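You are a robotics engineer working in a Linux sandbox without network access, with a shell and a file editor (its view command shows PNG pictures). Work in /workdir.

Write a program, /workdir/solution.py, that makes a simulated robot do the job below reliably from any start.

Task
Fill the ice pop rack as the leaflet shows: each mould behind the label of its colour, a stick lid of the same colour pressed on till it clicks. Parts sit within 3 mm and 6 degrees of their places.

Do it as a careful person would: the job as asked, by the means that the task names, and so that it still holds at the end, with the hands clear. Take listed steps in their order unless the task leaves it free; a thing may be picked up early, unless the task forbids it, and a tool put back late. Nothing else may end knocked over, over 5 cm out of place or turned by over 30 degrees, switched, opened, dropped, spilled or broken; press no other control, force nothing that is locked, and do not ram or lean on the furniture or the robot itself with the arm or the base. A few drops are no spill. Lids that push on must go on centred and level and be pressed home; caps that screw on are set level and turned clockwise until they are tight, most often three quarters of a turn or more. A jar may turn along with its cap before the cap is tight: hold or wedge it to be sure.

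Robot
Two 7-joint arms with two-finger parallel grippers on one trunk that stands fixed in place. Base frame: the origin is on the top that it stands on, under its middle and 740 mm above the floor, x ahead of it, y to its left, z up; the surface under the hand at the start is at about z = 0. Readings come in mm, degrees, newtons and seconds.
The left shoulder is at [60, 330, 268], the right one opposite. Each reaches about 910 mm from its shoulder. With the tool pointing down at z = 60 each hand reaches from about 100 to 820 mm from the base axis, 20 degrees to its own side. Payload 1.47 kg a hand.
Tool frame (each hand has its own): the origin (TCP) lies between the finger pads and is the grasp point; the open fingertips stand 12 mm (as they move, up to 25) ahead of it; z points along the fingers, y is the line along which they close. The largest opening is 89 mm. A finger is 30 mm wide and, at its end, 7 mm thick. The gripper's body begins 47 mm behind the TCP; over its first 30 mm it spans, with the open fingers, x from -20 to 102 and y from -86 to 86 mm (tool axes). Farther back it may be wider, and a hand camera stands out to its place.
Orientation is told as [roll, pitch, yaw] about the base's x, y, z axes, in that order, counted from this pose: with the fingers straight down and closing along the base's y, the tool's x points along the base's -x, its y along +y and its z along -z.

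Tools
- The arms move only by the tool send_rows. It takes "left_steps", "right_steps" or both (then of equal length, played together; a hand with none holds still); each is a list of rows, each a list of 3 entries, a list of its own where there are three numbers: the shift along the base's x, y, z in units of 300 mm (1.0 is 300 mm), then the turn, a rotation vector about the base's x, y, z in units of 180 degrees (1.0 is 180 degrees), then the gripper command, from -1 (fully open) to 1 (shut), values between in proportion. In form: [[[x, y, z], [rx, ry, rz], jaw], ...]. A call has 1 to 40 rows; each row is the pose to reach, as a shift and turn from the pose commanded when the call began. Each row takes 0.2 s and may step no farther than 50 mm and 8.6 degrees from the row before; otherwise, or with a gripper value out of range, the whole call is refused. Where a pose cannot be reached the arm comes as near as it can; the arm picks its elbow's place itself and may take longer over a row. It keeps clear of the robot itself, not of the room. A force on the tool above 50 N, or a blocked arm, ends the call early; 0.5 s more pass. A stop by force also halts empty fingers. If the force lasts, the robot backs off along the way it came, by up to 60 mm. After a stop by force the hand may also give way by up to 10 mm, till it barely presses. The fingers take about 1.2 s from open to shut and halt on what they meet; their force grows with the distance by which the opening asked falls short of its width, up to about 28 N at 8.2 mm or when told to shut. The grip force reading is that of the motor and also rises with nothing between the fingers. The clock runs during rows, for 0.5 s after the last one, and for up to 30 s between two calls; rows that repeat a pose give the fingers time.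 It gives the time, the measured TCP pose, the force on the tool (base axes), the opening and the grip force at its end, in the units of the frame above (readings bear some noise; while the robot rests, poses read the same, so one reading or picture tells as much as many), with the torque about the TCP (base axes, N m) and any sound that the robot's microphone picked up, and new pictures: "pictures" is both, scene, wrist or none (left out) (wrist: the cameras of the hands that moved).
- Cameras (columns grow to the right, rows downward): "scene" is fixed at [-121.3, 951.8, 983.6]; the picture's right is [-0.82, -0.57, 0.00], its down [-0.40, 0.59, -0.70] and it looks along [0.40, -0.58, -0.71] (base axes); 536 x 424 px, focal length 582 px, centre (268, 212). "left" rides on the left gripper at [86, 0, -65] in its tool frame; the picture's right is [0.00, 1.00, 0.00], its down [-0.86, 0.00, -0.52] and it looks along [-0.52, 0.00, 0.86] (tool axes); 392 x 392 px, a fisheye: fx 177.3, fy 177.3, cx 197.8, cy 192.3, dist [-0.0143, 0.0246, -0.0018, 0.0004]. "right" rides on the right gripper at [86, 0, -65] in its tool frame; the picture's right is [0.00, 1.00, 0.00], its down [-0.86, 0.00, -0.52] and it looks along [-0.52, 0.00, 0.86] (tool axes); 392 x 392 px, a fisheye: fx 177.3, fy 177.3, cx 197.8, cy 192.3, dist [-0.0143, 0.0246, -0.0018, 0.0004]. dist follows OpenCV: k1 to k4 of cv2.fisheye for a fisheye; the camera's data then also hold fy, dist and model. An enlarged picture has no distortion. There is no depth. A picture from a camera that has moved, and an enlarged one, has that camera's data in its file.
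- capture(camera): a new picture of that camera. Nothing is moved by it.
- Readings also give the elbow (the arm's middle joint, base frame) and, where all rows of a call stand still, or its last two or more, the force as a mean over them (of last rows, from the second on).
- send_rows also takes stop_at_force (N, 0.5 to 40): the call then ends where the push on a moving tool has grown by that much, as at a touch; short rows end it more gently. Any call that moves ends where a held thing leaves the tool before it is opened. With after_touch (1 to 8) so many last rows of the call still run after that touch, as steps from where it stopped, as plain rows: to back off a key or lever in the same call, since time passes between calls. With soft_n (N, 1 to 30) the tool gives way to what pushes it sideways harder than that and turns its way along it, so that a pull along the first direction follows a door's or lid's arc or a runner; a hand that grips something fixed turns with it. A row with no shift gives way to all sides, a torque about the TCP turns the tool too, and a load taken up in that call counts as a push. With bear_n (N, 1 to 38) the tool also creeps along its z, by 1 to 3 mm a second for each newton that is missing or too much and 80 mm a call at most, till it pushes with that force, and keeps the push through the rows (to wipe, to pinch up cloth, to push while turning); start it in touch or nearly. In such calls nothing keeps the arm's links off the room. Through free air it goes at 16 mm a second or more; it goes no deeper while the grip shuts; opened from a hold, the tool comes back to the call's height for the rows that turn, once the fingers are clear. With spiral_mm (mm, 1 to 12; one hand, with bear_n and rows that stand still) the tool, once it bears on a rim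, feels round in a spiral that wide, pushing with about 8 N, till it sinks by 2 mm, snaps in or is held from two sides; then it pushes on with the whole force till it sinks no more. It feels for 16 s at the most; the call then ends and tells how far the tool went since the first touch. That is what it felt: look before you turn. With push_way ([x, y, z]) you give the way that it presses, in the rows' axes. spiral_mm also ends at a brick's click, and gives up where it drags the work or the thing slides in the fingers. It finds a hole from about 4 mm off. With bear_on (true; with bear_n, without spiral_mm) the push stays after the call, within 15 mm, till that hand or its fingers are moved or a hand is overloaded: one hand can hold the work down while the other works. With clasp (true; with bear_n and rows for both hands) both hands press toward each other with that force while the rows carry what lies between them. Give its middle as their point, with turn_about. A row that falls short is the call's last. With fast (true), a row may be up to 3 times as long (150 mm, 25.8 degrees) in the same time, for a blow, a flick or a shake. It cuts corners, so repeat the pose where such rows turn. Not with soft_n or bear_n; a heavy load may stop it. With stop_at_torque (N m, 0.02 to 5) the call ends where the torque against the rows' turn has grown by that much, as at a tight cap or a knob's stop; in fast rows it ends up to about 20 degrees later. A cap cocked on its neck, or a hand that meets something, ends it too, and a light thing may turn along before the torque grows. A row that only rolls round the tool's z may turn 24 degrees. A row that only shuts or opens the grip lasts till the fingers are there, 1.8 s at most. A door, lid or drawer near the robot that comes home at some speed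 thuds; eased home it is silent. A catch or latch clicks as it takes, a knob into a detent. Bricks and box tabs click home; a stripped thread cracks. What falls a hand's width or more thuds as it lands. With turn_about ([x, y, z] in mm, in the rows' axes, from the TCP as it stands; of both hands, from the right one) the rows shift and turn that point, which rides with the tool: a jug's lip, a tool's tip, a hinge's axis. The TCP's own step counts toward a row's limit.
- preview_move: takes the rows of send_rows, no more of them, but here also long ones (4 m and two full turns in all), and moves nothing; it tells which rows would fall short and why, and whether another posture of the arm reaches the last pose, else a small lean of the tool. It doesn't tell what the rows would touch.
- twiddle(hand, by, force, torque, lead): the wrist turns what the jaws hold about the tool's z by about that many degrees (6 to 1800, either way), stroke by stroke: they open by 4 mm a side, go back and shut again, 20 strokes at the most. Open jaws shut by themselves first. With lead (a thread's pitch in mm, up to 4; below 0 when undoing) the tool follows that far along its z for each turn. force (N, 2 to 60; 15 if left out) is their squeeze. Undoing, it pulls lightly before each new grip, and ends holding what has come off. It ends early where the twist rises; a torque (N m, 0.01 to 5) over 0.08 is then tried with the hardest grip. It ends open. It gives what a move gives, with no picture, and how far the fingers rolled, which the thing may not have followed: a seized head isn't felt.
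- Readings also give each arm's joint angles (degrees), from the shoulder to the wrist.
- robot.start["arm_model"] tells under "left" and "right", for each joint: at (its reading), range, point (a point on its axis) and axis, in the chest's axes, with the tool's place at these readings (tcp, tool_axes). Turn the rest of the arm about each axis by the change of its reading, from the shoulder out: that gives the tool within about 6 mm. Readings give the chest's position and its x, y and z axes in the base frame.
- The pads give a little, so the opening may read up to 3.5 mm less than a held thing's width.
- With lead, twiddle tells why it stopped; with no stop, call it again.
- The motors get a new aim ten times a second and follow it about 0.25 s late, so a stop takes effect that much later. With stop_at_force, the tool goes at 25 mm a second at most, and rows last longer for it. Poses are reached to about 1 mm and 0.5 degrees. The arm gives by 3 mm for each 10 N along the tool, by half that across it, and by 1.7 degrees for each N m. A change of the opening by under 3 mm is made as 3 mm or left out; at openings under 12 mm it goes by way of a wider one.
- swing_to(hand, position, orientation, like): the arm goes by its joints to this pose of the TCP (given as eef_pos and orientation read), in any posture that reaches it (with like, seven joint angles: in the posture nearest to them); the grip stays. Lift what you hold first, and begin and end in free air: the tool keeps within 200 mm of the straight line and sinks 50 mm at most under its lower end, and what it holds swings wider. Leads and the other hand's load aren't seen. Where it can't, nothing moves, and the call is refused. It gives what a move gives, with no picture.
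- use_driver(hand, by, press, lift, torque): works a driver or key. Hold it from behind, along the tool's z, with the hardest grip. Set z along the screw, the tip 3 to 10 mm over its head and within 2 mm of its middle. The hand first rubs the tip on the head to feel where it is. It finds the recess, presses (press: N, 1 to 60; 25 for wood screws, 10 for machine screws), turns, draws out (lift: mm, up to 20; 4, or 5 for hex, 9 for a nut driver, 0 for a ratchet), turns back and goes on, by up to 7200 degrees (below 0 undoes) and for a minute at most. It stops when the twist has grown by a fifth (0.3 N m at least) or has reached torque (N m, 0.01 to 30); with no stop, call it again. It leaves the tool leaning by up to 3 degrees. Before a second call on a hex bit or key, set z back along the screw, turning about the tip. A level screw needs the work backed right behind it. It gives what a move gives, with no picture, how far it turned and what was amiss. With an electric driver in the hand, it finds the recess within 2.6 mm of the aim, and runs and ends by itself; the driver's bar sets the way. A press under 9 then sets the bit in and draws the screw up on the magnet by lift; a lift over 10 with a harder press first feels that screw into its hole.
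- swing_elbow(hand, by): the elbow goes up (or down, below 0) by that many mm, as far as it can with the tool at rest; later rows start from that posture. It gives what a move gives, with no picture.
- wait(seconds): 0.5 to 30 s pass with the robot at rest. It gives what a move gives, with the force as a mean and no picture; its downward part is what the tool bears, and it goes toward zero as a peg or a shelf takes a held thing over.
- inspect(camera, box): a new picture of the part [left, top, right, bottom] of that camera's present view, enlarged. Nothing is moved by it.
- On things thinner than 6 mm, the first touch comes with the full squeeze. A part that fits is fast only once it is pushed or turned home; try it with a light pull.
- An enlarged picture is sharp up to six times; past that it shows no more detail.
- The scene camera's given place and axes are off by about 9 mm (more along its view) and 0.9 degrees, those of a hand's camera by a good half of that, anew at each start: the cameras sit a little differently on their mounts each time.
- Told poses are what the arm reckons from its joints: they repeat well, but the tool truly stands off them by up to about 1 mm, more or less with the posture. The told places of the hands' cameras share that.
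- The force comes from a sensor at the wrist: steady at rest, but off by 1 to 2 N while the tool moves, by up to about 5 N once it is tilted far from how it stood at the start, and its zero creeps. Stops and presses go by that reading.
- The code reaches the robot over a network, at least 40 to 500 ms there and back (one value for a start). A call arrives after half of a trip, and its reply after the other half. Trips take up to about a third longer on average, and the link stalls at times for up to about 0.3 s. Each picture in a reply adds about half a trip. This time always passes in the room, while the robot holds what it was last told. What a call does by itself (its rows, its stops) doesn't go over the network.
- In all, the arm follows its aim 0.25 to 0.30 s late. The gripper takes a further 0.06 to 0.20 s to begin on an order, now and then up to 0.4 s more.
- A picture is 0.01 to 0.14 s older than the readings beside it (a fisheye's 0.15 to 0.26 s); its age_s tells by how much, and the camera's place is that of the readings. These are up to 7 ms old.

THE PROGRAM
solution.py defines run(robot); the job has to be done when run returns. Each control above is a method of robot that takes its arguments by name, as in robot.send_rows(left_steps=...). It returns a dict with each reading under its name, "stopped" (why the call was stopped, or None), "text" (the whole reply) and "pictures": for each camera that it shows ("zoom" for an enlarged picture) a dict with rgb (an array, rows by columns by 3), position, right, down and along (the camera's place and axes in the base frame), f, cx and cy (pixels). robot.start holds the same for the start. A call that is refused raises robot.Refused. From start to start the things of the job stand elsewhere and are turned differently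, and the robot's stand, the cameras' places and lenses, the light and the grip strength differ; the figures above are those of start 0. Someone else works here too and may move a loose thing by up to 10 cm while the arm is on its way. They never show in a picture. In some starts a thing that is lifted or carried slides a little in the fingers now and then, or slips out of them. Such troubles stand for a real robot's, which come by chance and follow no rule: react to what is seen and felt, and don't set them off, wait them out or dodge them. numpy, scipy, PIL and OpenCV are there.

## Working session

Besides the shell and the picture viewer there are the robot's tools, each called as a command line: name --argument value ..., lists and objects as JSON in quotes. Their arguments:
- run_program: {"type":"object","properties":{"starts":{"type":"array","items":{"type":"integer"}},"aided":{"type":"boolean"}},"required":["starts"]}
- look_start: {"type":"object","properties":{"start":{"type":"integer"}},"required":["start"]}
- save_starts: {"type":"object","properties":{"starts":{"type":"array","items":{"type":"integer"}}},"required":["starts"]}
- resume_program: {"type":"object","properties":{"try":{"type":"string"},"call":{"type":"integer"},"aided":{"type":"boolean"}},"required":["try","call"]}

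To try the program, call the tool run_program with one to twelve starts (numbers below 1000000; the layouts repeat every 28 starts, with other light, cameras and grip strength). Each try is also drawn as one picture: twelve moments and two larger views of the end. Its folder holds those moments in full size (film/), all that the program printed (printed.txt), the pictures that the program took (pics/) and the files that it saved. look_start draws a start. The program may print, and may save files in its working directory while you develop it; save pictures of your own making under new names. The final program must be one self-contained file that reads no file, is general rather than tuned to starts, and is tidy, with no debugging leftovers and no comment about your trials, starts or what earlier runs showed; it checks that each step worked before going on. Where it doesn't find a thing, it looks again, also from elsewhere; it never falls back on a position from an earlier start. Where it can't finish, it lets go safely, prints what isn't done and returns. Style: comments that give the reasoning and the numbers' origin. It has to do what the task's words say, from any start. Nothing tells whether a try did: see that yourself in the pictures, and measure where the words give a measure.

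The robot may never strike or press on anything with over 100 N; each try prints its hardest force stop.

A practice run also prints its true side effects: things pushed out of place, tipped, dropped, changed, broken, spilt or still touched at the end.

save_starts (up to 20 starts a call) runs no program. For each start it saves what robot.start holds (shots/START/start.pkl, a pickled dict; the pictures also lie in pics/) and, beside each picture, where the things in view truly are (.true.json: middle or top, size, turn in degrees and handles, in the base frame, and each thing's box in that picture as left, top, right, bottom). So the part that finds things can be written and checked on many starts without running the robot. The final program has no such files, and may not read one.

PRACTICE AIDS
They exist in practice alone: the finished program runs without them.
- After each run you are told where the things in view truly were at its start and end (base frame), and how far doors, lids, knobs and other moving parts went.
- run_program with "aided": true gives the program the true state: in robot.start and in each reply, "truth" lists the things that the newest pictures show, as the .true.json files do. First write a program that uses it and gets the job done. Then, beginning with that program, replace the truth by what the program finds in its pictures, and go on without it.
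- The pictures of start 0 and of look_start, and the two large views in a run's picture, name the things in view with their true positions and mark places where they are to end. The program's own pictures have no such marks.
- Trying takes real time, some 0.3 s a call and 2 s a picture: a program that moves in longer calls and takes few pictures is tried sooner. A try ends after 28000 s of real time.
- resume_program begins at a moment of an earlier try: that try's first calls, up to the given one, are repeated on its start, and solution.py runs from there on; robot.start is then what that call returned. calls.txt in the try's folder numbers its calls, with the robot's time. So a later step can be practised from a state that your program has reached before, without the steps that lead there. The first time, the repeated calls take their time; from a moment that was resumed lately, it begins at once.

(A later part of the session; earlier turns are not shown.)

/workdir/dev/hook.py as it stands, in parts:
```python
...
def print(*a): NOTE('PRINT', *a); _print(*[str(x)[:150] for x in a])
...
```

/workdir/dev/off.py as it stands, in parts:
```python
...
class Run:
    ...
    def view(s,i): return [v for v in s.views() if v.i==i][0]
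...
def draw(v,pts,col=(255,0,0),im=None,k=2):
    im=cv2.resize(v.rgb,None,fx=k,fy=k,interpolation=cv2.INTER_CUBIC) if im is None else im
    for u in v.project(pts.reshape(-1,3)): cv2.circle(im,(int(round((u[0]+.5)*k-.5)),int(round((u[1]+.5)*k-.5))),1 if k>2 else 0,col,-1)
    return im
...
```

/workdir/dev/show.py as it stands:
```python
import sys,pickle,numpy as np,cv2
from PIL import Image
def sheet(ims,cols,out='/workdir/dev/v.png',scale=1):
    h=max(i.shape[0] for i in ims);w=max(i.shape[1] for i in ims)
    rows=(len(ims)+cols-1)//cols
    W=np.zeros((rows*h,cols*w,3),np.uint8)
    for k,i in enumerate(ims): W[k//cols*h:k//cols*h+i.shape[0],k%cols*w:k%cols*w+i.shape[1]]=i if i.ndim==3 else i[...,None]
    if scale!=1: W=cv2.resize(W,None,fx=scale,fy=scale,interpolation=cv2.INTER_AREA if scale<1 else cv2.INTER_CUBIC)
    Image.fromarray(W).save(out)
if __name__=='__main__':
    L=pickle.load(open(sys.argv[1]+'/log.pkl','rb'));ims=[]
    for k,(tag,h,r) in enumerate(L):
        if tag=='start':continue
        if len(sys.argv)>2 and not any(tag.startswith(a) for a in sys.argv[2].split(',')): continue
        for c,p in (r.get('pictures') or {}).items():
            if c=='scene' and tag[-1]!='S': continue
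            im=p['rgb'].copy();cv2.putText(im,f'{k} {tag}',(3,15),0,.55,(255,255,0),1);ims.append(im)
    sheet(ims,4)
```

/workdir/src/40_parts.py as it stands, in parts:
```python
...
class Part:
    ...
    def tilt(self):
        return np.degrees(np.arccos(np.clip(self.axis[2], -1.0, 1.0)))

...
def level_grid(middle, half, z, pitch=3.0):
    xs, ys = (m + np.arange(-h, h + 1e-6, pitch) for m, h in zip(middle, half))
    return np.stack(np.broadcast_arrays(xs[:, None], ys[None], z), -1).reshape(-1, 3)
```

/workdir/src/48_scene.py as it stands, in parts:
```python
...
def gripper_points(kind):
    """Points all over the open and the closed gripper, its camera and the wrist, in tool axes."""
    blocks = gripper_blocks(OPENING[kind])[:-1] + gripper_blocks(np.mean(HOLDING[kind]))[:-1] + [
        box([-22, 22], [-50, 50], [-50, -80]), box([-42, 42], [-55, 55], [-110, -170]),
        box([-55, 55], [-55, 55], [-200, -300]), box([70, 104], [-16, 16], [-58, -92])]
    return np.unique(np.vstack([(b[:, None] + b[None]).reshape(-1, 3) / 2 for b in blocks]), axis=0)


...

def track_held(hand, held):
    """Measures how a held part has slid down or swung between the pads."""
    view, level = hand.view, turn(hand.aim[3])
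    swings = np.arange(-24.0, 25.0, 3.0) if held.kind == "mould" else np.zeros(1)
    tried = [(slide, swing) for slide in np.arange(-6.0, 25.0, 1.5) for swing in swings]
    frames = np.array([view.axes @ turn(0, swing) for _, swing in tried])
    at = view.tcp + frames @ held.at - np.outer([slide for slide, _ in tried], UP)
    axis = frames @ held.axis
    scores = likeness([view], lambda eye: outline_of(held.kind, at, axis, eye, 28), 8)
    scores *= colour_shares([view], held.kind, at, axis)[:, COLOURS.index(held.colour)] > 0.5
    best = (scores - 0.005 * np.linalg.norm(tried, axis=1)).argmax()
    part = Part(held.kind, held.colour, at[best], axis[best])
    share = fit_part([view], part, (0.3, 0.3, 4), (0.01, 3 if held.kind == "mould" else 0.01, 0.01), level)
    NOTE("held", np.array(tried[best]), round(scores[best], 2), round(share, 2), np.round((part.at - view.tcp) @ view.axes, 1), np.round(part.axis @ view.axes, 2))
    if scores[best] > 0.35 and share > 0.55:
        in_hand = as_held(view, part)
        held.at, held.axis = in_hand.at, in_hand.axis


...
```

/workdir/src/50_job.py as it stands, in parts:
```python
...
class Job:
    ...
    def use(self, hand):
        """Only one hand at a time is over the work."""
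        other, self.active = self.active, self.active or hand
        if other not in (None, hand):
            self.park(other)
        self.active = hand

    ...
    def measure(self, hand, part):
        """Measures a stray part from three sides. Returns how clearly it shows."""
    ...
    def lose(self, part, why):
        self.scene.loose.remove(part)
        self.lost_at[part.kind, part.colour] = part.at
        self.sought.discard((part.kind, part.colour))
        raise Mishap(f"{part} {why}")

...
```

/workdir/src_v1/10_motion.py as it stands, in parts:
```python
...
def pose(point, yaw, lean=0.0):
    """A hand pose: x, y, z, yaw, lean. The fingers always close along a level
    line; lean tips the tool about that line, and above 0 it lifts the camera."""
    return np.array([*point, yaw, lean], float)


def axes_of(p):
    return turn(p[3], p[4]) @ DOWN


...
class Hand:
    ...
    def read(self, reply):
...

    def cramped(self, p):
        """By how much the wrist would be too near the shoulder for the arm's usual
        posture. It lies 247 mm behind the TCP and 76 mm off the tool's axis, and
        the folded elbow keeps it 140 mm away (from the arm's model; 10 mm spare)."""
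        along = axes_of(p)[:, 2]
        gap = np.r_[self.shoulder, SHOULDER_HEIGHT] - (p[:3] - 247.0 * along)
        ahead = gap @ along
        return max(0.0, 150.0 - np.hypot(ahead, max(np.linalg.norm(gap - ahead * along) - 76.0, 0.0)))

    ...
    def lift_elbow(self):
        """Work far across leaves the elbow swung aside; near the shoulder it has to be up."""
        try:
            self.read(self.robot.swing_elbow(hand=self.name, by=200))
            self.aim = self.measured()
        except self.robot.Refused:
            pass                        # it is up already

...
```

```bash
cd /workdir && cat src/50_job.py
```

```text
# ---------------------------------------------------------------- the job

class Mishap(Exception):
    """A step that didn't work; the job goes on from a fresh look."""


# Places to look over a hand's side of the top from, as (x, y, yaw) for the left hand.
STATIONS = [(340, 170, 90), (300, 290, 175), (330, 420, 90)]
# Places to look round for a lost part; together they cover what the hands reach.
HUNTING_SPOTS = [(x, y) for x in (160, 370) for y in (-500, -300, -100, 100, 300, 500)]
TRAVEL_HEIGHT = 215.0


class Job:
    def __init__(self, robot):
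        self.robot = robot
        self.hands = [Hand(robot, "left"), Hand(robot, "right")]
        self.scene = Scene(self.hands)
        self.active = None              # the hand that is over the work
        self.taking = None              # the part that it is taking or holds, and the grasp
        self.bad_grasps = []
        self.lost_at = {}               # by kind and colour, where a part was last known to be
        self.sought = set()             # kinds and colours of which one was hunted in vain

    # ------------------------------------------------------------ getting about

    def go(self, hand, path, **options):
        why = hand.move(path, **options)
        if why:
            raise Mishap(f"the {hand.name} hand stopped: {why}")

    def park(self, hand):
        # 300 mm is above the leaflet, the tallest thing here.
        self.go(hand, hand.route(pose([280, 480 * hand.side, 300], 120 * hand.side), 300))

    def use(self, hand):
        """Only one hand at a time is over the work."""
        other, self.active = self.active, self.active or hand
        if other not in (None, hand):
            self.park(other)
        self.active = hand

    def nearest_hands(self, point):
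        return sorted(self.hands, key=lambda hand: np.linalg.norm(point[:2] - hand.shoulder))

    def ready(self, hand, point):
        """Brings a hand into play for work at this point."""
        self.use(hand)
        if np.linalg.norm(point[:2] - hand.shoulder) < 220:
            # Work far across leaves the elbow swung aside; near the shoulder it has to be up.
            self.go(hand, hand.route(pose([330, 330 * hand.side, TRAVEL_HEIGHT], 120 * hand.side), TRAVEL_HEIGHT))
            hand.lift_elbow()

    def look_from(self, hand, goal, height=TRAVEL_HEIGHT):
        self.use(hand)
        self.go(hand, hand.route(goal, height), look=True)
        return hand.view

    def over(self, hand, point, z, yaw):
        """An upright pose over a point, or as near as the trunk and the arm's column allow."""
        spot = np.array(point[:2], float)
        for centre in (np.zeros(2), hand.shoulder):
            spot = centre + (spot - centre) * max(1.0, 165 / (np.linalg.norm(spot - centre) + 1e-6))
        p = pose([*spot, z], yaw)
        while hand.cramped(p):
            p[2] += 5
        return p

    def look_round(self, hand, point):
        """Pictures of a point from three sides, with the fingers above anything that may lie there."""
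        self.use(hand)
        middle, views = hand.easy_yaw(self.over(hand, point, 190, 0)), []
        for yaw in middle + np.array([100, 0, -100]) * (1 if hand.aim[3] > middle else -1):
            p = self.over(hand, point, 190, yaw)
            if hand.reaches(hand.route(p, TRAVEL_HEIGHT)):
                views.append(self.look_from(hand, p))
        if len(views) < 2:
            raise Mishap(f"the {hand.name} hand can't look at {np.round(point[:2])}")
        return views

    def choose(self, hand, options, kind, height, without=None):
        """Of (cost, pose) options, the cheapest that has room and that the arm reaches, or None."""
        points, columns, rated = gripper_points(kind), self.scene.columns(without), {}
        for cost, p in options:
            # The wrist's last joint ends at 175 degrees; a lean shifts that somewhat.
            if abs(p[3] - hand.easy_yaw(p)) < 140:
                room = self.scene.clearance(p, points, columns)
                # A graze is the last resort: the way in stops at a light touch.
                cost += 4 * max(0.0, 12 - room) + 50 * max(0.0, 1 - room) + 6 * hand.cramped(p)
                alike = tuple(np.round(p / [60, 60, 1000, 1, 1]))
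                if room > -3 and cost < rated.get(alike, (np.inf,))[0]:
                    rated[alike] = (cost, p)
        for _, p in sorted(rated.values(), key=lambda pair: pair[0])[:60]:
            if hand.reaches(hand.route(p, height)):
                return p
        return None

    # ------------------------------------------------------------ the rack

    def find_rack(self):
        for hand in self.hands:
            for x, y, yaw in ((300, 120, 90), (300, 280, 90), (300, 0, 90), (260, 120, 160)):
                view = self.look_from(hand, pose([x, y * hand.side, 300], yaw * hand.side))
                score, *rack, _ = search_rack(view, (320, 0), (200, 400), np.arange(-45, 46, 3), self.scene.free_holes())
                NOTE("rack search", round(score, 2), np.round(rack))
                if score > 0.6:                         # the rack gives 0.8, the drainer under 0.5
                    self.scene.rack = np.array(rack)
                    return
        raise Mishap("the rack is nowhere to be seen")

    def study_rack(self, hand):
        """Calibrates a hand's camera on the empty rack, and reads the labels."""
        scene = self.scene
        for attempt in range(3):
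            views = []
            for x, y, z, yaw in ((0, 60, 170, 90), (-50, 0, 170, 165), (0, 30, 230, 50), (-75, 0, 145, 10)):
                at = rack_point(scene.rack, [x, (y + 20 * attempt) * hand.side, z + 10 * attempt])
                views.append(self.look_from(hand, pose(at, scene.rack[2] + yaw * hand.side), 170))
            rack = calibrate(hand, views, scene.rack)
            if rack is None:
                self.find_rack()
                continue
            scene.rack, scene.labels = rack, scene.labels or read_labels(views[-1:], rack)
            if scene.labels:
                return
        raise Mishap("the rack and its labels can't be made out")

    def survey(self, hand):
        """Notes the parts that stand on a hand's side."""
        views = [self.look_from(hand, pose([x, y * hand.side, 250], yaw * hand.side)) for x, y, yaw in STATIONS]
        self.scene.standing(views, (330, 270 * hand.side), (290, 350))

    # ------------------------------------------------------------ finding a part

    def measure(self, hand, part):
        """Measures a stray part from three sides. Returns how clearly it shows."""
        views = self.look_round(hand, part.middle())
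        for score, found in self.scene.strays(views, part.kind, part.colour, part.middle()[:2], 42, part)[:1]:
            part.at, part.axis = found.at, found.axis
            if part.kind == "mould" and part.tilt() > 0:
                fit_part(views, part, (2, 2, 2), (4, 4, 4))
            if 0 < part.tilt() < 7:                     # within the error of the fit, it stands
                part.axis = UP
                fit_part(views, part, (2, 2, 2), (0.01,) * 3)
            if part.kind == "lid" and part.tilt() < 30:
                find_handle(views, part)
            NOTE("measured", part, np.round(part.at, 1), np.round(part.axis, 2), round(score, 2))
            return score
        return 0.0

    def hunt(self, kind, colour):
        """Looks for a lost part, first where it was last known to be, and notes it.
        A part in the clear scores 0.55 or more, and chance likenesses up to 0.45."""
        start = self.lost_at.get((kind, colour), self.scene.rack)[:2]
        best = (0.42, None)
        for spot in [start, *sorted(np.array(HUNTING_SPOTS, float), key=lambda s: np.linalg.norm(s - start))]:
            hand = self.nearest_hands(spot)[0]
            self.ready(hand, spot)
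            for score, part in self.scene.strays(self.look_round(hand, spot), kind, colour, spot, 150)[:3]:
                if score > 0.4 and best[0] < 0.55:
                    best = max(best, (self.measure(hand, part), part), key=lambda pair: pair[0])
            if best[0] >= 0.55:
                break
        if best[1]:
            self.scene.loose.append(best[1])
        else:
            self.sought.add((kind, colour))

    def next_part(self, kind, colour):
        """The loose part to take next. A lost one is found first, as it may lie in the way."""
        scene = self.scene

        def known():
            return [part for part in scene.loose if (part.kind, part.colour) == (kind, colour)]

        due = sum(scene.labels[n % 3] == colour for n in set(range(6)) - scene.placed[kind])
        if len(known()) < due and not (known() and (kind, colour) in self.sought):
            self.hunt(kind, colour)
        # Parts close to a shoulder need a leaning hand and so room beside them: they come last.
        return min(known(), default=None, key=lambda part: (
            part.mishaps // 3, not part.stray, min(abs(np.linalg.norm(part.at[:2] - h.shoulder) - 330) for h in self.hands)))

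    def lose(self, part, why):
        self.scene.loose.remove(part)
        self.lost_at[part.kind, part.colour] = part.at
        self.sought.discard((part.kind, part.colour))
        raise Mishap(f"{part} {why}")

    # ------------------------------------------------------------ picking

    def plan_grasp(self, hand, part):
        options = [(cost, p) for cost, p in grasps(hand, part)
                   if all(np.linalg.norm((p - bad) / [20, 20, 20, 20, 7]) > 1 for bad in self.bad_grasps)]
        return self.choose(hand, options, part.kind, hand.aim[2], part)

    def aim_at(self, hand, part):
        """Looks at a part from near by, and returns the grasp for it or None."""
        if part.stray:
            if self.measure(hand, part) < 0.4:
                self.lose(part, "is no longer where it was")
            return self.plan_grasp(hand, part)
        grasp = self.plan_grasp(hand, part)
        for _ in range(3):
            if grasp is None:
                break
            # From 60 mm over the grasp the fingertips are above every part.
            spot = self.over(hand, part.at, grasp[2] + 60, grasp[3])
            seen = self.scene.standing([self.look_from(hand, spot, spot[2])], part.at[:2], (110, 110))
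            near = [p for p in seen if (p.kind, p.colour) == (part.kind, part.colour) and np.linalg.norm(p.at - part.at) < 30]
            if not near:
                self.lose(part, "is no longer where it was")
            part.at, part.yaw = near[0].at, near[0].yaw
            grasp = self.plan_grasp(hand, part)
            # A handle's way is best judged from along it.
            if part.kind == "mould" or grasp is None or abs(wrap(grasp[3] - spot[3], 180)) < 25:
                break
        return grasp

    def between_fingers(self, hand, part):
        if part.kind == "mould":
            return colour_shares([hand.view], "mould", part.at, part.axis)[COLOURS.index(part.colour)] > 0.5
        # A disc in its place scores 0.5 or more, and one that is 8 mm off under 0.4.
        spots = level_grid(part.at[:2], (1.5, 1.5), part.at[2], 1.5)
        return likeness([hand.view], lambda eye: outline_of("lid", spots, part.axis + 0 * spots, eye, 28), 6).max() > 0.42

    def check_hold(self, hand, part):
        if not HOLDING[part.kind][0] < hand.gap < HOLDING[part.kind][1]:
            raise Mishap(f"the fingers are {hand.gap} mm apart and don't hold {part}")

    def pick(self, part):
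        """Takes a part. Returns the hand and the part in that hand's tool axes."""
        for hand in self.nearest_hands(part.at):
            self.ready(hand, part.at)
            self.go(hand, [raised(hand.aim, max(hand.aim[2], TRAVEL_HEIGHT))], gap=OPENING[part.kind])
            grasp = self.aim_at(hand, part)
            if grasp is not None:
                break
        else:
            raise Mishap(f"there is no way to take {part}")
        NOTE("grasp", part, np.round(grasp, 1))
        self.taking = (part, grasp)
        self.go(hand, hand.route(shifted(grasp, -45 * axes_of(grasp)[:, 2]), hand.aim[2]))
        self.go(hand, [grasp], guard=6, step=5, look=not part.stray)
        if not part.stray and not self.between_fingers(hand, part):
            raise Mishap(f"{part} isn't between the fingers")
        hand.grip(0.0)
        NOTE("gap", hand.gap)
        self.check_hold(hand, part)
        self.scene.loose.remove(part)
        return hand, as_held(hand, part)

    def lift(self, hand, held, goal):
        """Lifts a part so that it passes 15 mm over whatever stands near its way to
        the goal pose. Returns the hand's height."""
        way = np.linspace(hand.tcp[:2], goal[:2], 20)
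        tops = [top for part in self.scene.parts() for x, y, r, top in part.columns()
                if np.linalg.norm(way - [x, y], axis=1).min() < r + 80]
        hanging = max(depth_below(held.kind, axes_of(p) @ held.axis) - (axes_of(p) @ held.at)[2]
                      for p in np.linspace(hand.aim, goal, 5))
        height = max(max([HOME["mould"], *tops]) + 15 + max(hanging, 30), hand.aim[2] + 20)
        # Close to its shoulder the arm finds its way up only in small steps, and a stray part may be caught.
        near = np.linalg.norm(hand.tcp[:2] - hand.shoulder) < 220
        stray = self.taking[0].stray
        self.go(hand, [raised(hand.aim, height)], step=5 if near or stray else 25, guard=10 if stray else None)
        return height

    def let_go(self, hand, held):
        """Opens the fingers and draws them back along themselves."""
        hand.grip(OPENING[held.kind])
        self.taking = None
        self.lost_at[held.kind, held.colour] = hand.tcp
        self.go(hand, [shifted(hand.aim, -40 * hand.axes[:, 2]), shifted(hand.aim, -40 * hand.axes[:, 2] + 30 * UP)],
                step=20, look=True)

    # ------------------------------------------------------------ placing

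    def plan_entry(self, hand, held, number, aligned):
        """The pose that holds a part at home in a hole, or None."""
        # A lid's handle goes along the rows; the camera best hangs over the places still free.
        turns = (-90, 90, 270) if aligned else range(-90, 271, 15)
        options = [(abs(t - 90) / 5, pose_for(held, self.scene.home(held.kind, number), self.scene.rack[2] + t * hand.side))
                   for t in turns]
        return self.choose(hand, options, held.kind, 180.0)

    def insert(self, hand, held, number, goal, pressed):
        """Puts a mould into its hole or a lid on its mould, and with pressed clicks the lid home."""
        scene, kind = self.scene, held.kind
        twist = goal[3] - scene.rack[2]

        def over(rise):
            return pose_for(held, scene.home(kind, number) + rise * UP, scene.rack[2] + twist)

        # Where the mould's lower end is 10 mm over the plate, or the stick's over the rim.
        entry = (RACK_TOP if kind == "mould" else HOME["mould"]) + 10 + depth_below(kind, UP) - HOME[kind]
        height = self.lift(hand, held, goal)
        self.go(hand, hand.route(over(entry + 10), height), look=True)
        for _ in range(3):
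            for _ in range(3):
                if not scene.track_rack([hand.view], held):
                    raise Mishap("the rack isn't where it was")
                track_held(hand, held)
                moved = np.linalg.norm((over(entry) - hand.aim) / [1.5, 1.5, 20, 2, 2])
                self.go(hand, [over(entry)], step=15, look=moved > 1)
                if moved <= 1:
                    break
            hand.heard = ""
            if not hand.move([over(10)], guard=4, step=5):
                hand.move([over(-6)], guard=3, step=1.5)
            short = hand.tcp[2] - over(0)[2]
            NOTE("touch", round(short, 1), hand.force, hand.gap)
            self.check_hold(hand, held)
            # A part may have slid a little; one that meets a rim stops about 40 mm short.
            if short < 14 and (not pressed or self.press(hand)):
                return self.let_go(hand, held)
            self.go(hand, [raised(hand.aim, over(entry + 5)[2])], step=10, look=True)
        raise Mishap(f"{held} doesn't go home")

    def press(self, hand):
        """Presses a lid on till it clicks. The arm gives like a spring, so each 2 mm
        asked add about 4 N; a push fit takes 35 N at most."""
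        def clicked():
            return "snap" in hand.heard or "click" in hand.heard

        for _ in range(18):
            # Following the sideways force lets the lid centre itself on the rim.
            if clicked() or hand.force[2] > 40 or hand.move(
                    [shifted(hand.aim, np.r_[0.2 * hand.force[:2], -2.0])], step=1, rest=2, pressing=True):
                break
        NOTE("pressed", hand.force, hand.heard, np.round(hand.tcp - hand.aim[:3], 1))
        hand.move([raised(hand.aim, hand.tcp[2])], step=3, pressing=True)
        return clicked()

    def plan_laying(self, hand, held):
        """The pose that sets a part down on a free spot, as near upright as the hold
        allows, and turned so that a leaning hand has room to take it again."""
        scene, options = self.scene, []
        points, columns = gripper_points(held.kind), scene.columns()
        spots = level_grid((scene.rack[0] - 20, 250 * hand.side), (90, 270), 40, 30)
        worth = (np.minimum(scene.room(spots, columns, 3.0), 100) - np.linalg.norm(spots - hand.tcp, axis=1) / 20
                 - np.maximum(0, 330 - np.linalg.norm(spots[:, :2] - hand.shoulder, axis=1)) / 3)
        for i, off in itertools.product(np.argsort(-worth)[:10], range(-120, 121, 30)):
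            azimuth = hand.easy_yaw(spots[i]) + off
            again = pose(spots[i], azimuth, 50)
            cost = 4 * max(0.0, 12 - scene.clearance(again, points, columns)) + 3 * hand.cramped(again) - worth[i]
            for rest, half, limit in itertools.product(RESTING[held.kind], (-180, 0, 180), (30, 55)):
                wanted = wrap(lean_for(held) + (-rest if half else rest))
                lean = np.clip(wanted, -limit, limit)
                axis = axes_of(pose(UP, azimuth + half, lean)) @ held.axis
                p = pose_for(held, [*spots[i, :2], depth_below(held.kind, axis)], azimuth + half, lean)
                # Where a fingertip would be lowest, the part is let go that much higher.
                higher = max(0.0, 6 - (p[:3] + points[points[:, 2] > 0] @ axes_of(p).T)[:, 2].min())
                options.append((cost + 2 * rest + 12 * abs(wanted - lean) + abs(lean) / 2 + 3 * higher, shifted(p, higher * UP)))
        return self.choose(hand, sorted(options, key=lambda pair: pair[0])[:400], held.kind, 180.0)

    def lay_down(self, hand, held):
        goal = self.plan_laying(hand, held)
        if goal is None:
            raise Mishap(f"there is no way to set {held} down")
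        NOTE("lay", np.round(goal, 1), np.round(axes_of(goal) @ held.axis, 2))
        self.go(hand, hand.route(shifted(goal, 25 * UP), self.lift(hand, held, goal)))
        hand.move([shifted(goal, -6 * UP)], guard=3, step=3)
        NOTE("touch", round(hand.tcp[2] - goal[2], 1), hand.force, hand.gap)
        self.check_hold(hand, held)
        part = Part(held.kind, held.colour, hand.tcp + hand.axes @ held.at, hand.axes @ held.axis, stray=True)
        self.let_go(hand, held)
        self.scene.loose.append(part)

    def advance(self, part, number):
        """Takes a part and puts it home. One that has fallen is first set upright, in
        as many steps as that takes: a mould on the top, a lid loosely on its mould."""
        scene, kind = self.scene, part.kind
        hand, held = self.pick(part)
        final = part.tilt() < 15 and (kind == "mould" or hand.gap < HANDLE_THICK + 3)
        goal = None
        if final or kind == "lid" and abs(lean_for(held)) < 42:
            goal = self.plan_entry(hand, held, number, final and kind == "lid")
        if goal is None:
            return self.lay_down(hand, held)
        self.insert(hand, held, number, goal, final and kind == "lid")
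        if not final:
            return scene.loose.append(Part(kind, part.colour, scene.home(kind, number) + 4 * UP, stray=True))
        # A lid that has clicked is on; the last look checks it once more.
        if not (scene.in_place([hand.view], kind, number) or kind == "lid"
                or scene.in_place(self.look_round(hand, scene.home(kind, number)), kind, number)):
            raise Mishap(f"{part} doesn't sit in its place")
        scene.placed[kind].add(number)

    # ------------------------------------------------------------ the whole

    def make_safe(self):
        """Puts back what the hand still holds, opens it and lifts it clear."""
        hand, taking, self.taking = self.active, self.taking, None
        hand.read(self.robot.wait(seconds=1.5))         # what has fallen comes to rest
        if taking:
            part, grasp = taking
            if part not in self.scene.loose and hand.gap < HOLDING[part.kind][0]:
                self.lost_at[part.kind, part.colour] = hand.tcp
                self.sought.discard((part.kind, part.colour))
            else:
                self.bad_grasps.append(grasp)
                if part not in self.scene.loose:
                    if np.linalg.norm(hand.tcp[:2] - grasp[:2]) > 10:
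                        hand.move(hand.route(shifted(grasp, 70 * UP), TRAVEL_HEIGHT))
                    hand.move([shifted(grasp, -4 * UP)], guard=3, step=4)
                    self.scene.loose.append(part)
            hand.grip(max(OPENING[part.kind], hand.gap + 10 * (hand.asked_gap == 0)))
            hand.move([shifted(hand.aim, -30 * hand.axes[:, 2])], step=10)
        hand.move([raised(hand.aim, max(hand.aim[2], TRAVEL_HEIGHT))], step=10)

    def check_rack(self):
        """Pictures of the rack from three sides; finds it anew if it has been moved."""
        hand = self.active
        views = self.look_round(hand, self.scene.rack)
        if not self.scene.track_rack(views):
            self.find_rack()
            views = self.look_round(hand, self.scene.rack)
            self.scene.track_rack(views)
        return views

    def fill(self, kind, number):
        """Gets a part into a hole, through whatever goes wrong on the way."""
        colour, troubled = self.scene.labels[number % 3], False
        for _ in range(12):
            part = None
            try:
                if troubled:
                    self.check_rack()
                part, troubled = self.next_part(kind, colour), False
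                if part is None:
                    print(f"no loose {colour} {kind} is to be seen")
                    return
                self.advance(part, number)
                if number in self.scene.placed[kind]:
                    return
            except (Mishap, self.robot.Refused) as why:
                print(f"{why}; trying again")
                troubled = "rack" in str(why) or "home" in str(why)
                if part:
                    part.mishaps += 1
                self.make_safe()

    def work(self):
        for hand in self.hands[::-1]:
            self.park(hand)
        self.find_rack()
        for hand in self.hands:
            self.study_rack(hand)
            self.survey(hand)
        self.scene.note_drainer()
        NOTE("labels", self.scene.labels, self.scene.drainer)
        # The leaflet's order: the back row and then the front row, first of moulds and then of lids.
        steps = [("mould", n) for n in (0, 1, 2, 3, 4, 5)] + [("lid", n) for n in (2, 1, 0, 5, 4, 3)]
        placed = self.scene.placed
        for kind, number in 2 * steps:                  # the second round takes up what the first left
            if number not in placed[kind] and (kind == "mould" or number in placed["mould"]):
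                self.fill(kind, number)
        views = self.check_rack()
        for number in sorted(placed["lid"]):
            if not (self.scene.in_place(views, "lid", number) or self.scene.in_place(
                    self.look_round(self.active, self.scene.home("lid", number)), "lid", number)):
                print(f"the lid in {place_name(number)} clicked, but isn't clearly seen in its place")

    def finish(self):
        """Lets go, gets the hands clear and tells what isn't done."""
        try:
            if self.active:
                if self.taking:
                    self.make_safe()
                self.park(self.active)
        except (Mishap, self.robot.Refused) as why:
            print(why)
        missing = [f"the {kind} in {place_name(n)}" for kind, done in self.scene.placed.items() for n in range(6) if n not in done]
        print("not done: " + ", ".join(missing) if missing else "all done: six moulds are in place with their lids clicked on")


def place_name(number):
    return f"the {('back', 'front')[number // 3]} row's {('left', 'middle', 'right')[number % 3]} hole"


def run(robot):
    job = Job(robot)
    try:
        job.work()
    except (Mishap, robot.Refused) as why:
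        print(why)
    finally:
        job.finish()
```

```bash
cd /workdir && cat dev/hook.py dev/drop.py dev/sum.py dev/t_f2.py dev/drops.py dev/off.py dev/lg.py dev/mk.sh; ls runs
```

```text
# ===== dev hook =====
import pickle as _pk, traceback as _tb, sys as _sys
_real_run = run
_notes = []; _spy = [None]
_print = print
def NOTE(*a): _notes.append('#%d ' % (len(_spy[0].log) - 1) + ' '.join(str(x) for x in a))
def print(*a): NOTE('PRINT', *a); _print(*[str(x)[:150] for x in a])
class _Spy:
    def __init__(s, r): s.r = r; s.start = r.start; s.Refused = r.Refused; s.log = [('start', {}, r.start, [])]
    def __getattr__(s, n):
        f = getattr(s.r, n)
        def g(**k):
            try: out = f(**k)
            except s.Refused as e: NOTE('REFUSED', n, e); raise
            fr = _sys._getframe(1); st = []
            while fr and len(st) < 7: st.append(fr.f_code.co_name); fr = fr.f_back
            s.log.append((n, k, out, st + ['']))
            if n != 'preview_move' and (out.get('stopped') or out.get('heard')):
                NOTE('   t=%s' % out.get('clock'), st[1:3], str(out.get('stopped'))[:70], out.get('heard') or '')
            return out
        return g
def run(robot):
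    spy = _spy[0] = _Spy(robot)
    try: _real_run(spy)
    except Exception: _tb.print_exc(file=_sys.stdout, limit=-3)
    _pk.dump(spy.log, open('log.pkl', 'wb')); open('notes.txt', 'w').write('\n'.join(_notes) + '\n')

# ===== dev: injected drops =====
import random as _rd
_rng = _rd.Random()
_orig_move, _orig_adv = Hand.move, Job.advance
_armed, _plan, _count = [None], [None], [0]
def _move(self, path, **k):
    fr = _sys._getframe(1)
    where = fr.f_back.f_code.co_name if fr.f_code.co_name == 'go' else ''
    if _armed[0] is not None and (where == 'insert' and k.get('look') and _armed[0] >= 0 or where == 'lift' and _armed[0] < 0):
        frac, _armed[0] = _armed[0] % 1, None
        real = self.robot.send_rows
        class R:
            def send_rows(s, **o):
                key = self.name + '_steps'; rows = o[key]; n = max(1, int(frac * (len(rows) - 3)))
                jaw = 1 - 2 * (self.gap + 9) / 89
                real(**{key: rows[:n] + [[r[0], r[1], jaw] for r in (rows + 3 * rows[-1:])[n:n + 3]]})
                r = dict(real(**{key: [[[0, 0, 0], [0, 0, 0], 1.0]]})); r['stopped'] = 'INJECTED the held thing left the tool'; return r
        keep, self.robot = self.robot, R()
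        try: return _orig_move(self, path, **k)
        finally: self.robot = keep
    return _orig_move(self, path, **k)
Hand.move = _move
def _adv(self, part, number):
    if _plan[0] is None:
        _rng.seed(int(self.scene.rack[1] * 1000))
        _plan[0] = {('mould', n) for n in _rng.sample(range(6), NM)} | {('lid', n) for n in _rng.sample(range(6), NL)}
    _armed[0] = None
    if (part.kind, number) in _plan[0]:
        _plan[0].discard((part.kind, number)); _armed[0] = _rng.uniform(-0.2, 1)
    return _orig_adv(self, part, number)
Job.advance = _adv
NM, NL = 2, 3
# compact summary of runs
import sys,glob,os,re,pickle,numpy as np
for d in sorted(glob.glob('/workdir/runs/'+sys.argv[1])):
    if not os.path.exists(d+'/notes.txt'): print(d,'no notes');continue
    L=open(d+'/notes.txt').read().split('\n');out=[]
    for l in L:
        w=l.split(' ',1)
        if len(w)<2: continue
        i,t=w
        if t.startswith('PRINT'):
            t=t[6:].replace('; trying again','').replace('; the commanded pose is now the measured one','')
            t=re.sub(r'the (l|r)\w+ hand stopped: (stopped in row \d+ \(\w+ hand\): )?',r'\1:',t).replace('INJECTED the held thing left the tool','DROP').replace('the held thing left the tool','SLIP')
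            out.append(f'{i} {t[:60]}')
        elif t.startswith('measured'):
            m=re.match(r'measured the (\w)\w+ (\w)\w+ \[(.*?)\] \[(.*?)\] (.*)',t);a=np.array(m[4].split(),float)
            s=f"{m[1]}{m[2]}{np.array(m[3].split(),float).round().astype(int).tolist()}t{np.degrees(np.arccos(np.clip(a[2],-1,1))):.0f} {m[5]}".replace(', ',',')
            if len(sys.argv)>2: out.append(s)
        elif t.startswith('lay') and len(sys.argv)>2: out.append('lay')
    tb=[l for l in open(d+'/printed.txt') if 'Error' in l]
    print(os.path.basename(d)[4:],'|',' | '.join(out),*tb)
from drops import *
from multiprocessing import Pool
D=[d for d in (drops()+measured('015_*') if not os.environ.get('PAT') else measured(os.environ['PAT'])) if d.kind in os.environ.get('K','lid')]
mode=sys.argv[1]
if len(sys.argv)>2: D=[d for d in D if d.name in sys.argv[2:]]
def centre(p): return p.at-p.axis*(33 if p.kind=='mould' else 7.8)
import off; off.NOTE=lambda *a:None
def scene_of(d):
    S=Scene(list(d.R.hands.values()));S.rack=d.rack;S.labels=list(COLOURS)
    S.loose=[Part('lid',c,a) for c,a,t in true_parts(d.R.truth0,'lid')]
    dr=d.R.thing('drainer')[0];S.drainer=[((*dr['centre'][:2],dr['yaw']),np.array([100,72.]),54)]
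    S.drainer_holes=np.array([p.at[:2] for p in S.loose]);S.loose=[]
    for k in('mould','lid'):
        for c,a,t in true_parts(d.truth,k):
            if t['tilt']<3 and np.linalg.norm(np.array(t['centre'])-d.c)>6 and all(np.linalg.norm(a-p.at)>3 for p in S.loose): S.loose.append(Part(k,c,a))
    return S
def one(k):
    d=D[k];t=time.time();S=scene_of(d)
    V=d.V if mode!='s' else d.S
    F=S.strays(V,d.kind,d.colour,d.c[:2]+[3,-2],42 if mode=='c' else 150)
    ok=[i for i,(s,p) in enumerate(F) if np.linalg.norm(centre(p)-d.c)<12]
    others=[np.array(t['centre']) for t in d.truth if d.colour in t['name'] and d.kind in t['name'] and t['tilt']>3]
    false=[s for s,p in F if all(np.linalg.norm(centre(p)-o)>30 for o in others+[d.c])]
    txt=f'{d.name:7s}{d.kind[0]}{d.colour[0]} z{d.c[2]:.0f} t{d.tilt:.0f}: '
    if ok:
        s,p=F[ok[0]]
        if d.kind=='mould' and mode=='c': fit_part(V,p,(2,2,2),(4,4,4))
        txt+=f'#{ok[0]} {s:.2f} e{np.linalg.norm(centre(p)-d.c):.1f} dt{p.tilt()-d.tilt:.0f}'
    else: txt+='MISSED'
    return txt+f' f{max(false+[0]):.2f} {time.time()-t:.0f}s'
if __name__=='__main__':
    with Pool(2) as P: T=P.map(one,range(len(D)),1)
    for i in range(0,len(T),4): print('|'.join(T[i:i+4]))
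from off import *
def drops(pat='013_*'):
    out=[]
    for R in runs(pat):
        AV=R.views();seen=[]
        for l in open(f'/workdir/runs/{R.d}/notes.txt'):
            if 'DROP' in l and 'unseen' not in l:
                w=l.split();i=int(w[0][1:]);k=l.index('->');c=np.array(eval(l[k+2:l.index(']',k)+1]));tilt=float(l[l.index(']',k)+1:].split()[0])
                V=[v for v in AV if 'dropviews' in v.st and i<v.i<=i+6];S=[v for v in AV if 'survey' in v.st and i-4<v.i<=i]
                if not V or any(np.linalg.norm(c-s)<8 for s in seen): continue
                seen.append(c);rk=R.thing('rack')[0]['centre']
                T={}
                for v in V+S:
                    for t in v.truth: T.setdefault((t['name'],tuple(np.round(np.array(t['centre'])/8))),t)
                out.append(types.SimpleNamespace(R=R,name=f'{R.d[9:]}#{i}',kind=w[2],colour=w[3],c=c,tilt=tilt,V=V,S=S,rack=np.array([rk[0],rk[1],0.]),truth=list(T.values())))
    return out
def crop(v,c,half=45,k=4,pts=None):
    u=v.project(c);im=cv2.resize(cv2.getRectSubPix(v.rgb,(2*half+1,2*half+1),(float(u[0]),float(u[1]))),None,fx=k,fy=k,interpolation=cv2.INTER_CUBIC)
    if pts is not None:
        for q in (v.project(pts)-u+half+.5)*k-.5:
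            if np.isfinite(q).all(): cv2.circle(im,(int(round(q[0])),int(round(q[1]))),1 if k>2 else 0,(0,255,255),-1)
    return im

def measured(pat):
    import re
    out=[]
    for R in runs(pat):
        AV=R.views();seen=[]
        for l in open(f'/workdir/runs/{R.d}/notes.txt'):
            m=re.match(r'#(\d+) measured the (\w+) (\w+) \[(.*?)\]',l)
            if not m: continue
            i=int(m[1]);at=np.array(m[4].split(),float);V=[v for v in AV if 'look_round' in v.st and i-6<v.i<=i]
            T={}
            for v in V:
                for t in v.truth: T.setdefault((t['name'],tuple(np.round(np.array(t['centre'])/8))),t)
            C=[t for t in T.values() if m[2] in t['name'] and m[3] in t['name'] and np.linalg.norm(t['centre']-at)<50]
            if not C: continue
            t=min(C,key=lambda t:np.linalg.norm(t['centre']-at));c=np.array(t['centre'])
            if any(np.linalg.norm(c-s)<3 for s in seen): continue
            seen.append(c);rk=R.thing('rack')[0]['centre']
            out.append(types.SimpleNamespace(R=R,name=f'{R.d[9:]}#{i}',kind=m[3],colour=m[2],c=c,tilt=t['tilt'],V=V,S=[],rack=np.array([rk[0],rk[1],0.]),truth=list(T.values())))
    return out
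import glob,pickle,sys,os,types,numpy as np,cv2,time,warnings
warnings.filterwarnings('ignore')
sys.path.insert(0,'/workdir/dev')
from show import sheet
NOTE=lambda *a:print(*a)
exec(compile(''.join(open(f).read() for f in sorted(glob.glob('/workdir/src/*.py'))),'SRC','exec'))
np.set_printoptions(suppress=True,linewidth=200)
class Run:
    def __init__(s,d):
        s.d=d;s.log=pickle.load(open(f'/workdir/runs/{d}/log.pkl','rb'))
        rob=types.SimpleNamespace(start=s.log[0][2]);s.hands={h:Hand(rob,h) for h in('left','right')}
        s.truth0=rob.start.get('truth',[])
        f=f'/workdir/runs/{d}/mount.pkl'
        if os.path.exists(f):
            for h,m in pickle.load(open(f,'rb')).items():
                if len(m)==2: s.hands[h].mount,s.hands[h].white=m
    def views(s,tag=None,hand=None):
        out=[];last=s.log[0][2]
        for i,(n,k,r,st) in enumerate(s.log):
            if 'left_eef_pos' in r: last=r
            if i==0 or (tag and not any(st[-1].startswith(t) or t in st[:-1] for t in tag.split(','))): continue
            for h,p in (r.get('pictures') or {}).items():
                if h not in s.hands or (hand and h!=hand): continue
                H=s.hands[h];H.read(last);v=View(p,H);v.rgb=p['rgb'];v.i=i;v.truth=r.get('truth',[]);v.tag=st[-1];v.st=st;v.shot=p;out.append(v)
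        return out
    def view(s,i): return [v for v in s.views() if v.i==i][0]
    def thing(s,name): return [t for t in s.truth0 if name in t['name']]
def runs(pat): return [Run(os.path.basename(d)) for d in sorted(glob.glob('/workdir/runs/'+pat)) if os.path.exists(d+'/log.pkl')]
def draw(v,pts,col=(255,0,0),im=None,k=2):
    im=cv2.resize(v.rgb,None,fx=k,fy=k,interpolation=cv2.INTER_CUBIC) if im is None else im
    for u in v.project(pts.reshape(-1,3)): cv2.circle(im,(int(round((u[0]+.5)*k-.5)),int(round((u[1]+.5)*k-.5))),1 if k>2 else 0,col,-1)
    return im
def true_parts(truth,kind):
    """upright reference points"""
    out=[]
    for t in truth:
        w=t['name'].split()
        if w[0] in COLOURS and kind in t['name']:
            out.append((w[0],np.array(t['centre'])+[0,0,33 if kind=='mould' else 7.8],t))
    return out
import pickle,sys,numpy as np
def load(d): return pickle.load(open(f'/workdir/runs/{d}/log.pkl','rb'))
def line(i,e):
    n,k,r,st=e
    h='left' if 'left_steps' in k else 'right' if 'right_steps' in k else None
    s=f"#{i} {n} {st[-1] if st else ''} {'/'.join(st[1:4])} t={r.get('clock')}"
    if n=='preview_move': return s+' '+r['text'][:150]
    if h: s+=f" rows={len(k[h+'_steps'])} {r[h+'_eef_pos']} {r[h+'_orientation']} F={r[h+'_wrist_force']} gap={r[h+'_finger_gap']} q={np.round(r[h+'_joint angles']).astype(int).tolist()} el={r[h+'_elbow']}"
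    ex=[l for l in r['text'].split('\n') if not l.startswith(('left_','right_','left joints','right joints','clock','chest','stops so'))]
    return (s+' '+str(ex if ex else '')).replace(', ',',')[:420]
if __name__=='__main__':
    L=load(sys.argv[1])
    for i in range(int(sys.argv[2]),min(len(L),int(sys.argv[3])+1)): print(line(i,L[i]))
#!/bin/bash
cd /workdir; cat src/*.py dev/hook.py > solution.py; python3 -m py_compile solution.py && wc -l solution.py
003_start2
004_start2
005_start2
006_start8
007_start8
008_start12
008_start17
008_start29
008_start33
008_start42
008_start8
009_start0
009_start17
009_start8
010_start8
011_start8
012_start1
012_start10
012_start11
012_start13
012_start17
012_start3
012_start4
012_start5
012_start6
012_start7
012_start8
012_start9
013_start14
013_start15
013_start16
013_start18
013_start19
013_start20
013_start21
013_start22
014_start2
015_start23
015_start24
015_start25
```

View /workdir/start0/pics/000_scene.png

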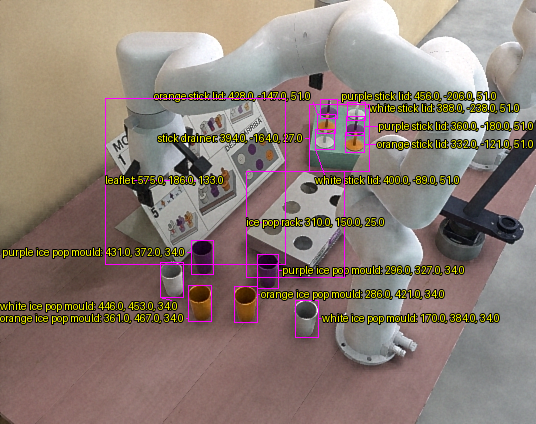

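```bash
cd /workdir && python3 - <<'E'
import re
def sub(f,a,b):
    s=open(f).read(); assert s.count(a)==1,(f,a,s.count(a)); open(f,'w').write(s.replace(a,b))
J='src/50_job.py';S='src/48_scene.py'
sub(J,'''        self.use(hand)
        middle, views = hand.easy_yaw''','''        self.use(hand)
        if hand.elbow[2] < 400:
            hand.lift_elbow()
        middle, views = hand.easy_yaw''')
sub(J,'''            if self.measure(hand, part) < 0.4:
                self.lose(part, "is no longer where it was")
''','''            if self.measure(hand, part) < 0.4:
                self.lose(part, "is no longer where it was")
            hand.lift_elbow()
''')
sub(J,'level_grid((scene.rack[0] - 20, 250 * hand.side), (90, 270), 40, 30)','level_grid((scene.rack[0] - 20, 220 * hand.side), (90, 240), 40, 30)')
sub(J,'3 * hand.cramped(again) - worth[i]','3 * hand.cramped(again, 30.0) - worth[i]')
sub('src/10_motion.py','def cramped(self, p):','def cramped(self, p, spare=10.0):')
sub('src/10_motion.py','keeps it 140 mm away (from the arm\'s model; 10 mm spare).','keeps it 140 mm away (from the arm\'s model).')
sub('src/10_motion.py','150.0 - np.hypot(ahead','140.0 + spare - np.hypot(ahead')
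sub(S,'def track_held(hand, held):\n    """Measures how a held part has slid down or swung between the pads."""',
 'def track_held(hand, held, doubt):\n    """Measures how a held part has slid down or swung between the pads. Its place\n    along their width is known to doubt (mm)."""')
sub(S,'(0.3, 0.3, 4)','(doubt, 0.3, 4)')
sub(J,'''        for _ in range(3):
            for _ in range(3):
                if not scene.track_rack''','''        for attempt in range(3):
            for _ in range(3):
                if not scene.track_rack''')
sub(J,'track_held(hand, held)','track_held(hand, held, 1.0 if attempt or self.taking[0].tilt() else 0.3)')
sub(J,'scores 0.55 or more, and chance','scores 0.5 or more, and chance')
sub(J,'best[0] < 0.55','best[0] < 0.5');sub(J,'best[0] >= 0.55','best[0] >= 0.5')
sub(J,'''                troubled = "rack" in str(why) or "home" in str(why)
''','''                troubled = True
''')
E
python3 dev/lg.py 015_start23 128 138; grep -n "#13[0-7]" runs/015_start23/notes.txt | cut -c1-200; cd dev; K=mould python3 t_f2.py c
```

```text
#128 preview_move  look_round/measure/aim_at t=None every row is in reach
#129 send_rows  _move/go/look_from t=347.9 rows=5 [404.8,193.3,189.6] [0.3,0.1,58.4] F=[-0.3,0.3,0.1] gap=59.6 q=[53,-19,-30,140,-11,57,-91] el=[50.8,386.9,560.0] 
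#130 preview_move  look_round/measure/aim_at t=None every row is in reach
#131 send_rows  _move/go/look_from t=353.7 rows=24 [404.3,193.2,190.0] [0.2,0.1,158.1] F=[-0.4,0.3,0.1] gap=59.6 q=[37,-17,-15,140,-5,56,4] el=[37.9,364.2,563.2] 
#132 preview_move  look_round/measure/aim_at t=None every row is in reach
#133 send_rows  _move/go/look_from t=359.5 rows=24 [403.5,193.3,190.4] [0.3,-0.2,-101.7] F=[-0.4,0.1,0.2] gap=59.6 q=[23,-17,-1,141,0,56,100] el=[28.3,345.0,564.2] 
#134 preview_move  choose/plan_grasp/aim_at t=None every row is in reach
#135 send_rows  _move/go/pick t=365.2 rows=12 [385.8,134.9,72.3] [0.2,35.0,-107.7] F=[-1.8,1.0,0.2] gap=59.6 q=[28,12,18,133,-40,61,147] el=[149.2,262.9,544.0] 
#136 send_rows  _move/go/pick t=368.0 rows=9 [393.5,156.3,40.6] [0.4,34.5,-107.3] F=[-1.5,1.1,1.5] gap=59.6 q=[27,15,16,135,-44,56,149] el=[164.9,261.1,538.0] ["stopped in row 9 (left hand): the force on the tool changed by as much as was asked; the commanded pose now lies on the row's line,as far along as the tool got"]
#137 wait  fill/work/run t=370.2 
#138 send_rows  _move/grip/make_safe t=371.1 rows=1 [392.6,156.5,40.8] [0.4,34.7,-107.3] F=[-1.7,0.8,0.9] gap=59.6 q=[27,15,16,136,-44,56,149] el=[164.9,261.1,538.0] 
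57:#133 strays mould orange [404. 193.] [(np.float64(0.71), [395.0, 161.0, 24.0], 83)]
58:#133 measured the orange mould [394.1 161.3  22.9] [-0.3  -0.95  0.1 ] 0.71
59:#134 grasp the orange mould [393.5 159.3  36.  252.5  35. ]
60:#136    t=368.0 ['_move', 'go'] stopped in row 9 (left hand): the force on the tool changed by as much 
61:#136 PRINT the left hand stopped: stopped in row 9 (left hand): the force on the tool changed by as much as was asked; the commanded pose now lies on the row's line, as far along as the tool got; t
14#119 mo z68 t86: #0 0.72 e0.9 dt-0 f0.46 4s|15#35  mw z20 t86: #0 0.71 e0.7 dt-2 f0.00 2s|15#57  mp z83 t0: #0 0.67 e2.3 dt1 f0.00 2s|15#131 mo z111 t0: #0 0.76 e2.6 dt1 f0.34 3s
16#45  mp z20 t86: #0 0.56 e1.7 dt-1 f0.00 3s|16#83  mw z19 t86: #0 0.60 e1.7 dt1 f0.00 3s|16#122 mo z20 t86: #0 0.71 e1.0 dt-1 f0.00 2s|18#67  mo z19 t86: #0 0.68 e0.9 dt-2 f0.00 2s
18#125 mo z83 t0: #0 0.69 e2.6 dt0 f0.00 3s|19#50  mp z20 t86: #0 0.63 e1.7 dt-0 f0.00 2s|19#88  mw z19 t86: #0 0.58 e1.5 dt-1 f0.00 3s|20#34  mw z20 t86: #0 0.69 e1.9 dt-1 f0.00 2s
21#100 mp z20 t86: #0 0.65 e1.6 dt-0 f0.00 3s|22#36  mw z20 t86: #0 0.68 e1.2 dt-2 f0.00 2s|23#46  mw z67 t62: #0 0.58 e1.6 dt0 f0.37 5s|23#70  mw z34 t0: #0 0.72 e2.3 dt0 f0.00 2s
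23#126 mo z20 t86: #0 0.71 e1.7 dt-2 f0.00 2s|23#165 mo z34 t0: #0 0.73 e1.7 dt0 f0.00 2s|24#46  mw z20 t86: #0 0.71 e1.4 dt1 f0.31 2s|24#72  mw z34 t0: #0 0.76 e1.1 dt0 f0.00 2s
25#45  mw z34 t0: #0 0.76 e1.3 dt0 f0.40 3s|25#109 mo z68 t86: #0 0.66 e1.4 dt0 f0.00 3s|25#133 mo z19 t86: #0 0.67 e1.9 dt-0 f0.00 2s|25#163 mo z34 t0: #0 0.73 e0.4 dt0 f0.00 2s
```

```bash
cd /workdir/dev && cat > t_x.py <<'E'
from off import *
R=Run('015_start23');v=R.view(133)
print([(t['name'][:12],np.round(t['centre']).tolist(),round(t['tilt'])) for t in v.truth if np.linalg.norm(np.array(t['centre'][:2])-[390,130])<220])
p=pose([393.5,156.3,40.6],252.5,35)
P=p[:3]+gripper_points('mould')@axes_of(p).T
cv2.imwrite('v.png',np.hstack([draw(R.view(i),P) for i in (131,133)])[...,::-1])
E
python3 t_x.py
```

```text
[('white ice po', [349.0, 79.0, 43.0], 0), ('purple ice p', [239.0, 162.0, 34.0], 0), ('purple ice p', [348.0, 1.0, 43.0], 0), ('orange ice p', [405.0, 194.0, 20.0], 86), ('ice pop rack', [310.0, 0.0, 25.0], 0)]
```

View /workdir/dev/v.png

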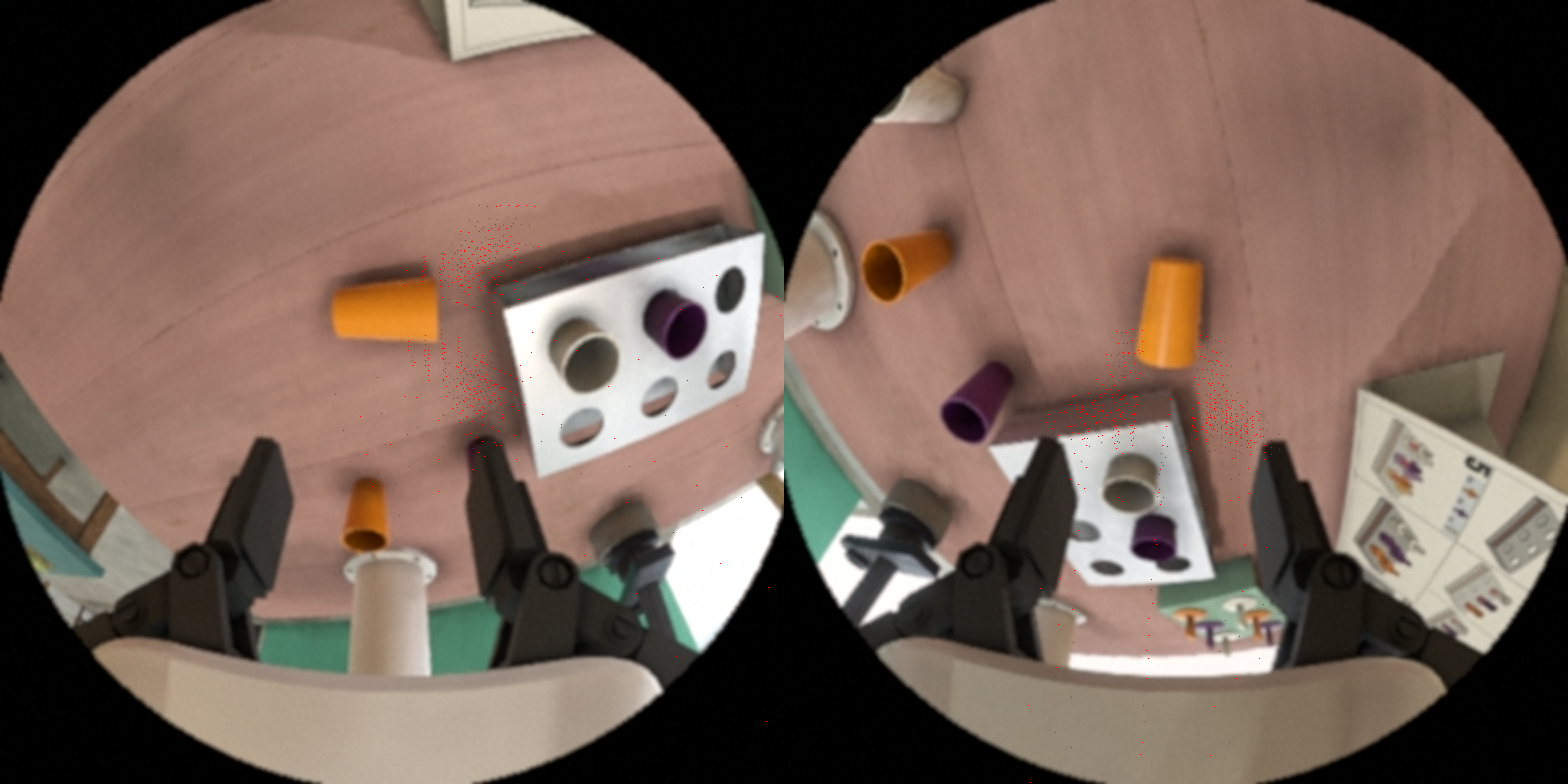

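```bash
cd /workdir && dev/mk.sh
```

```text
1465 solution.py
```

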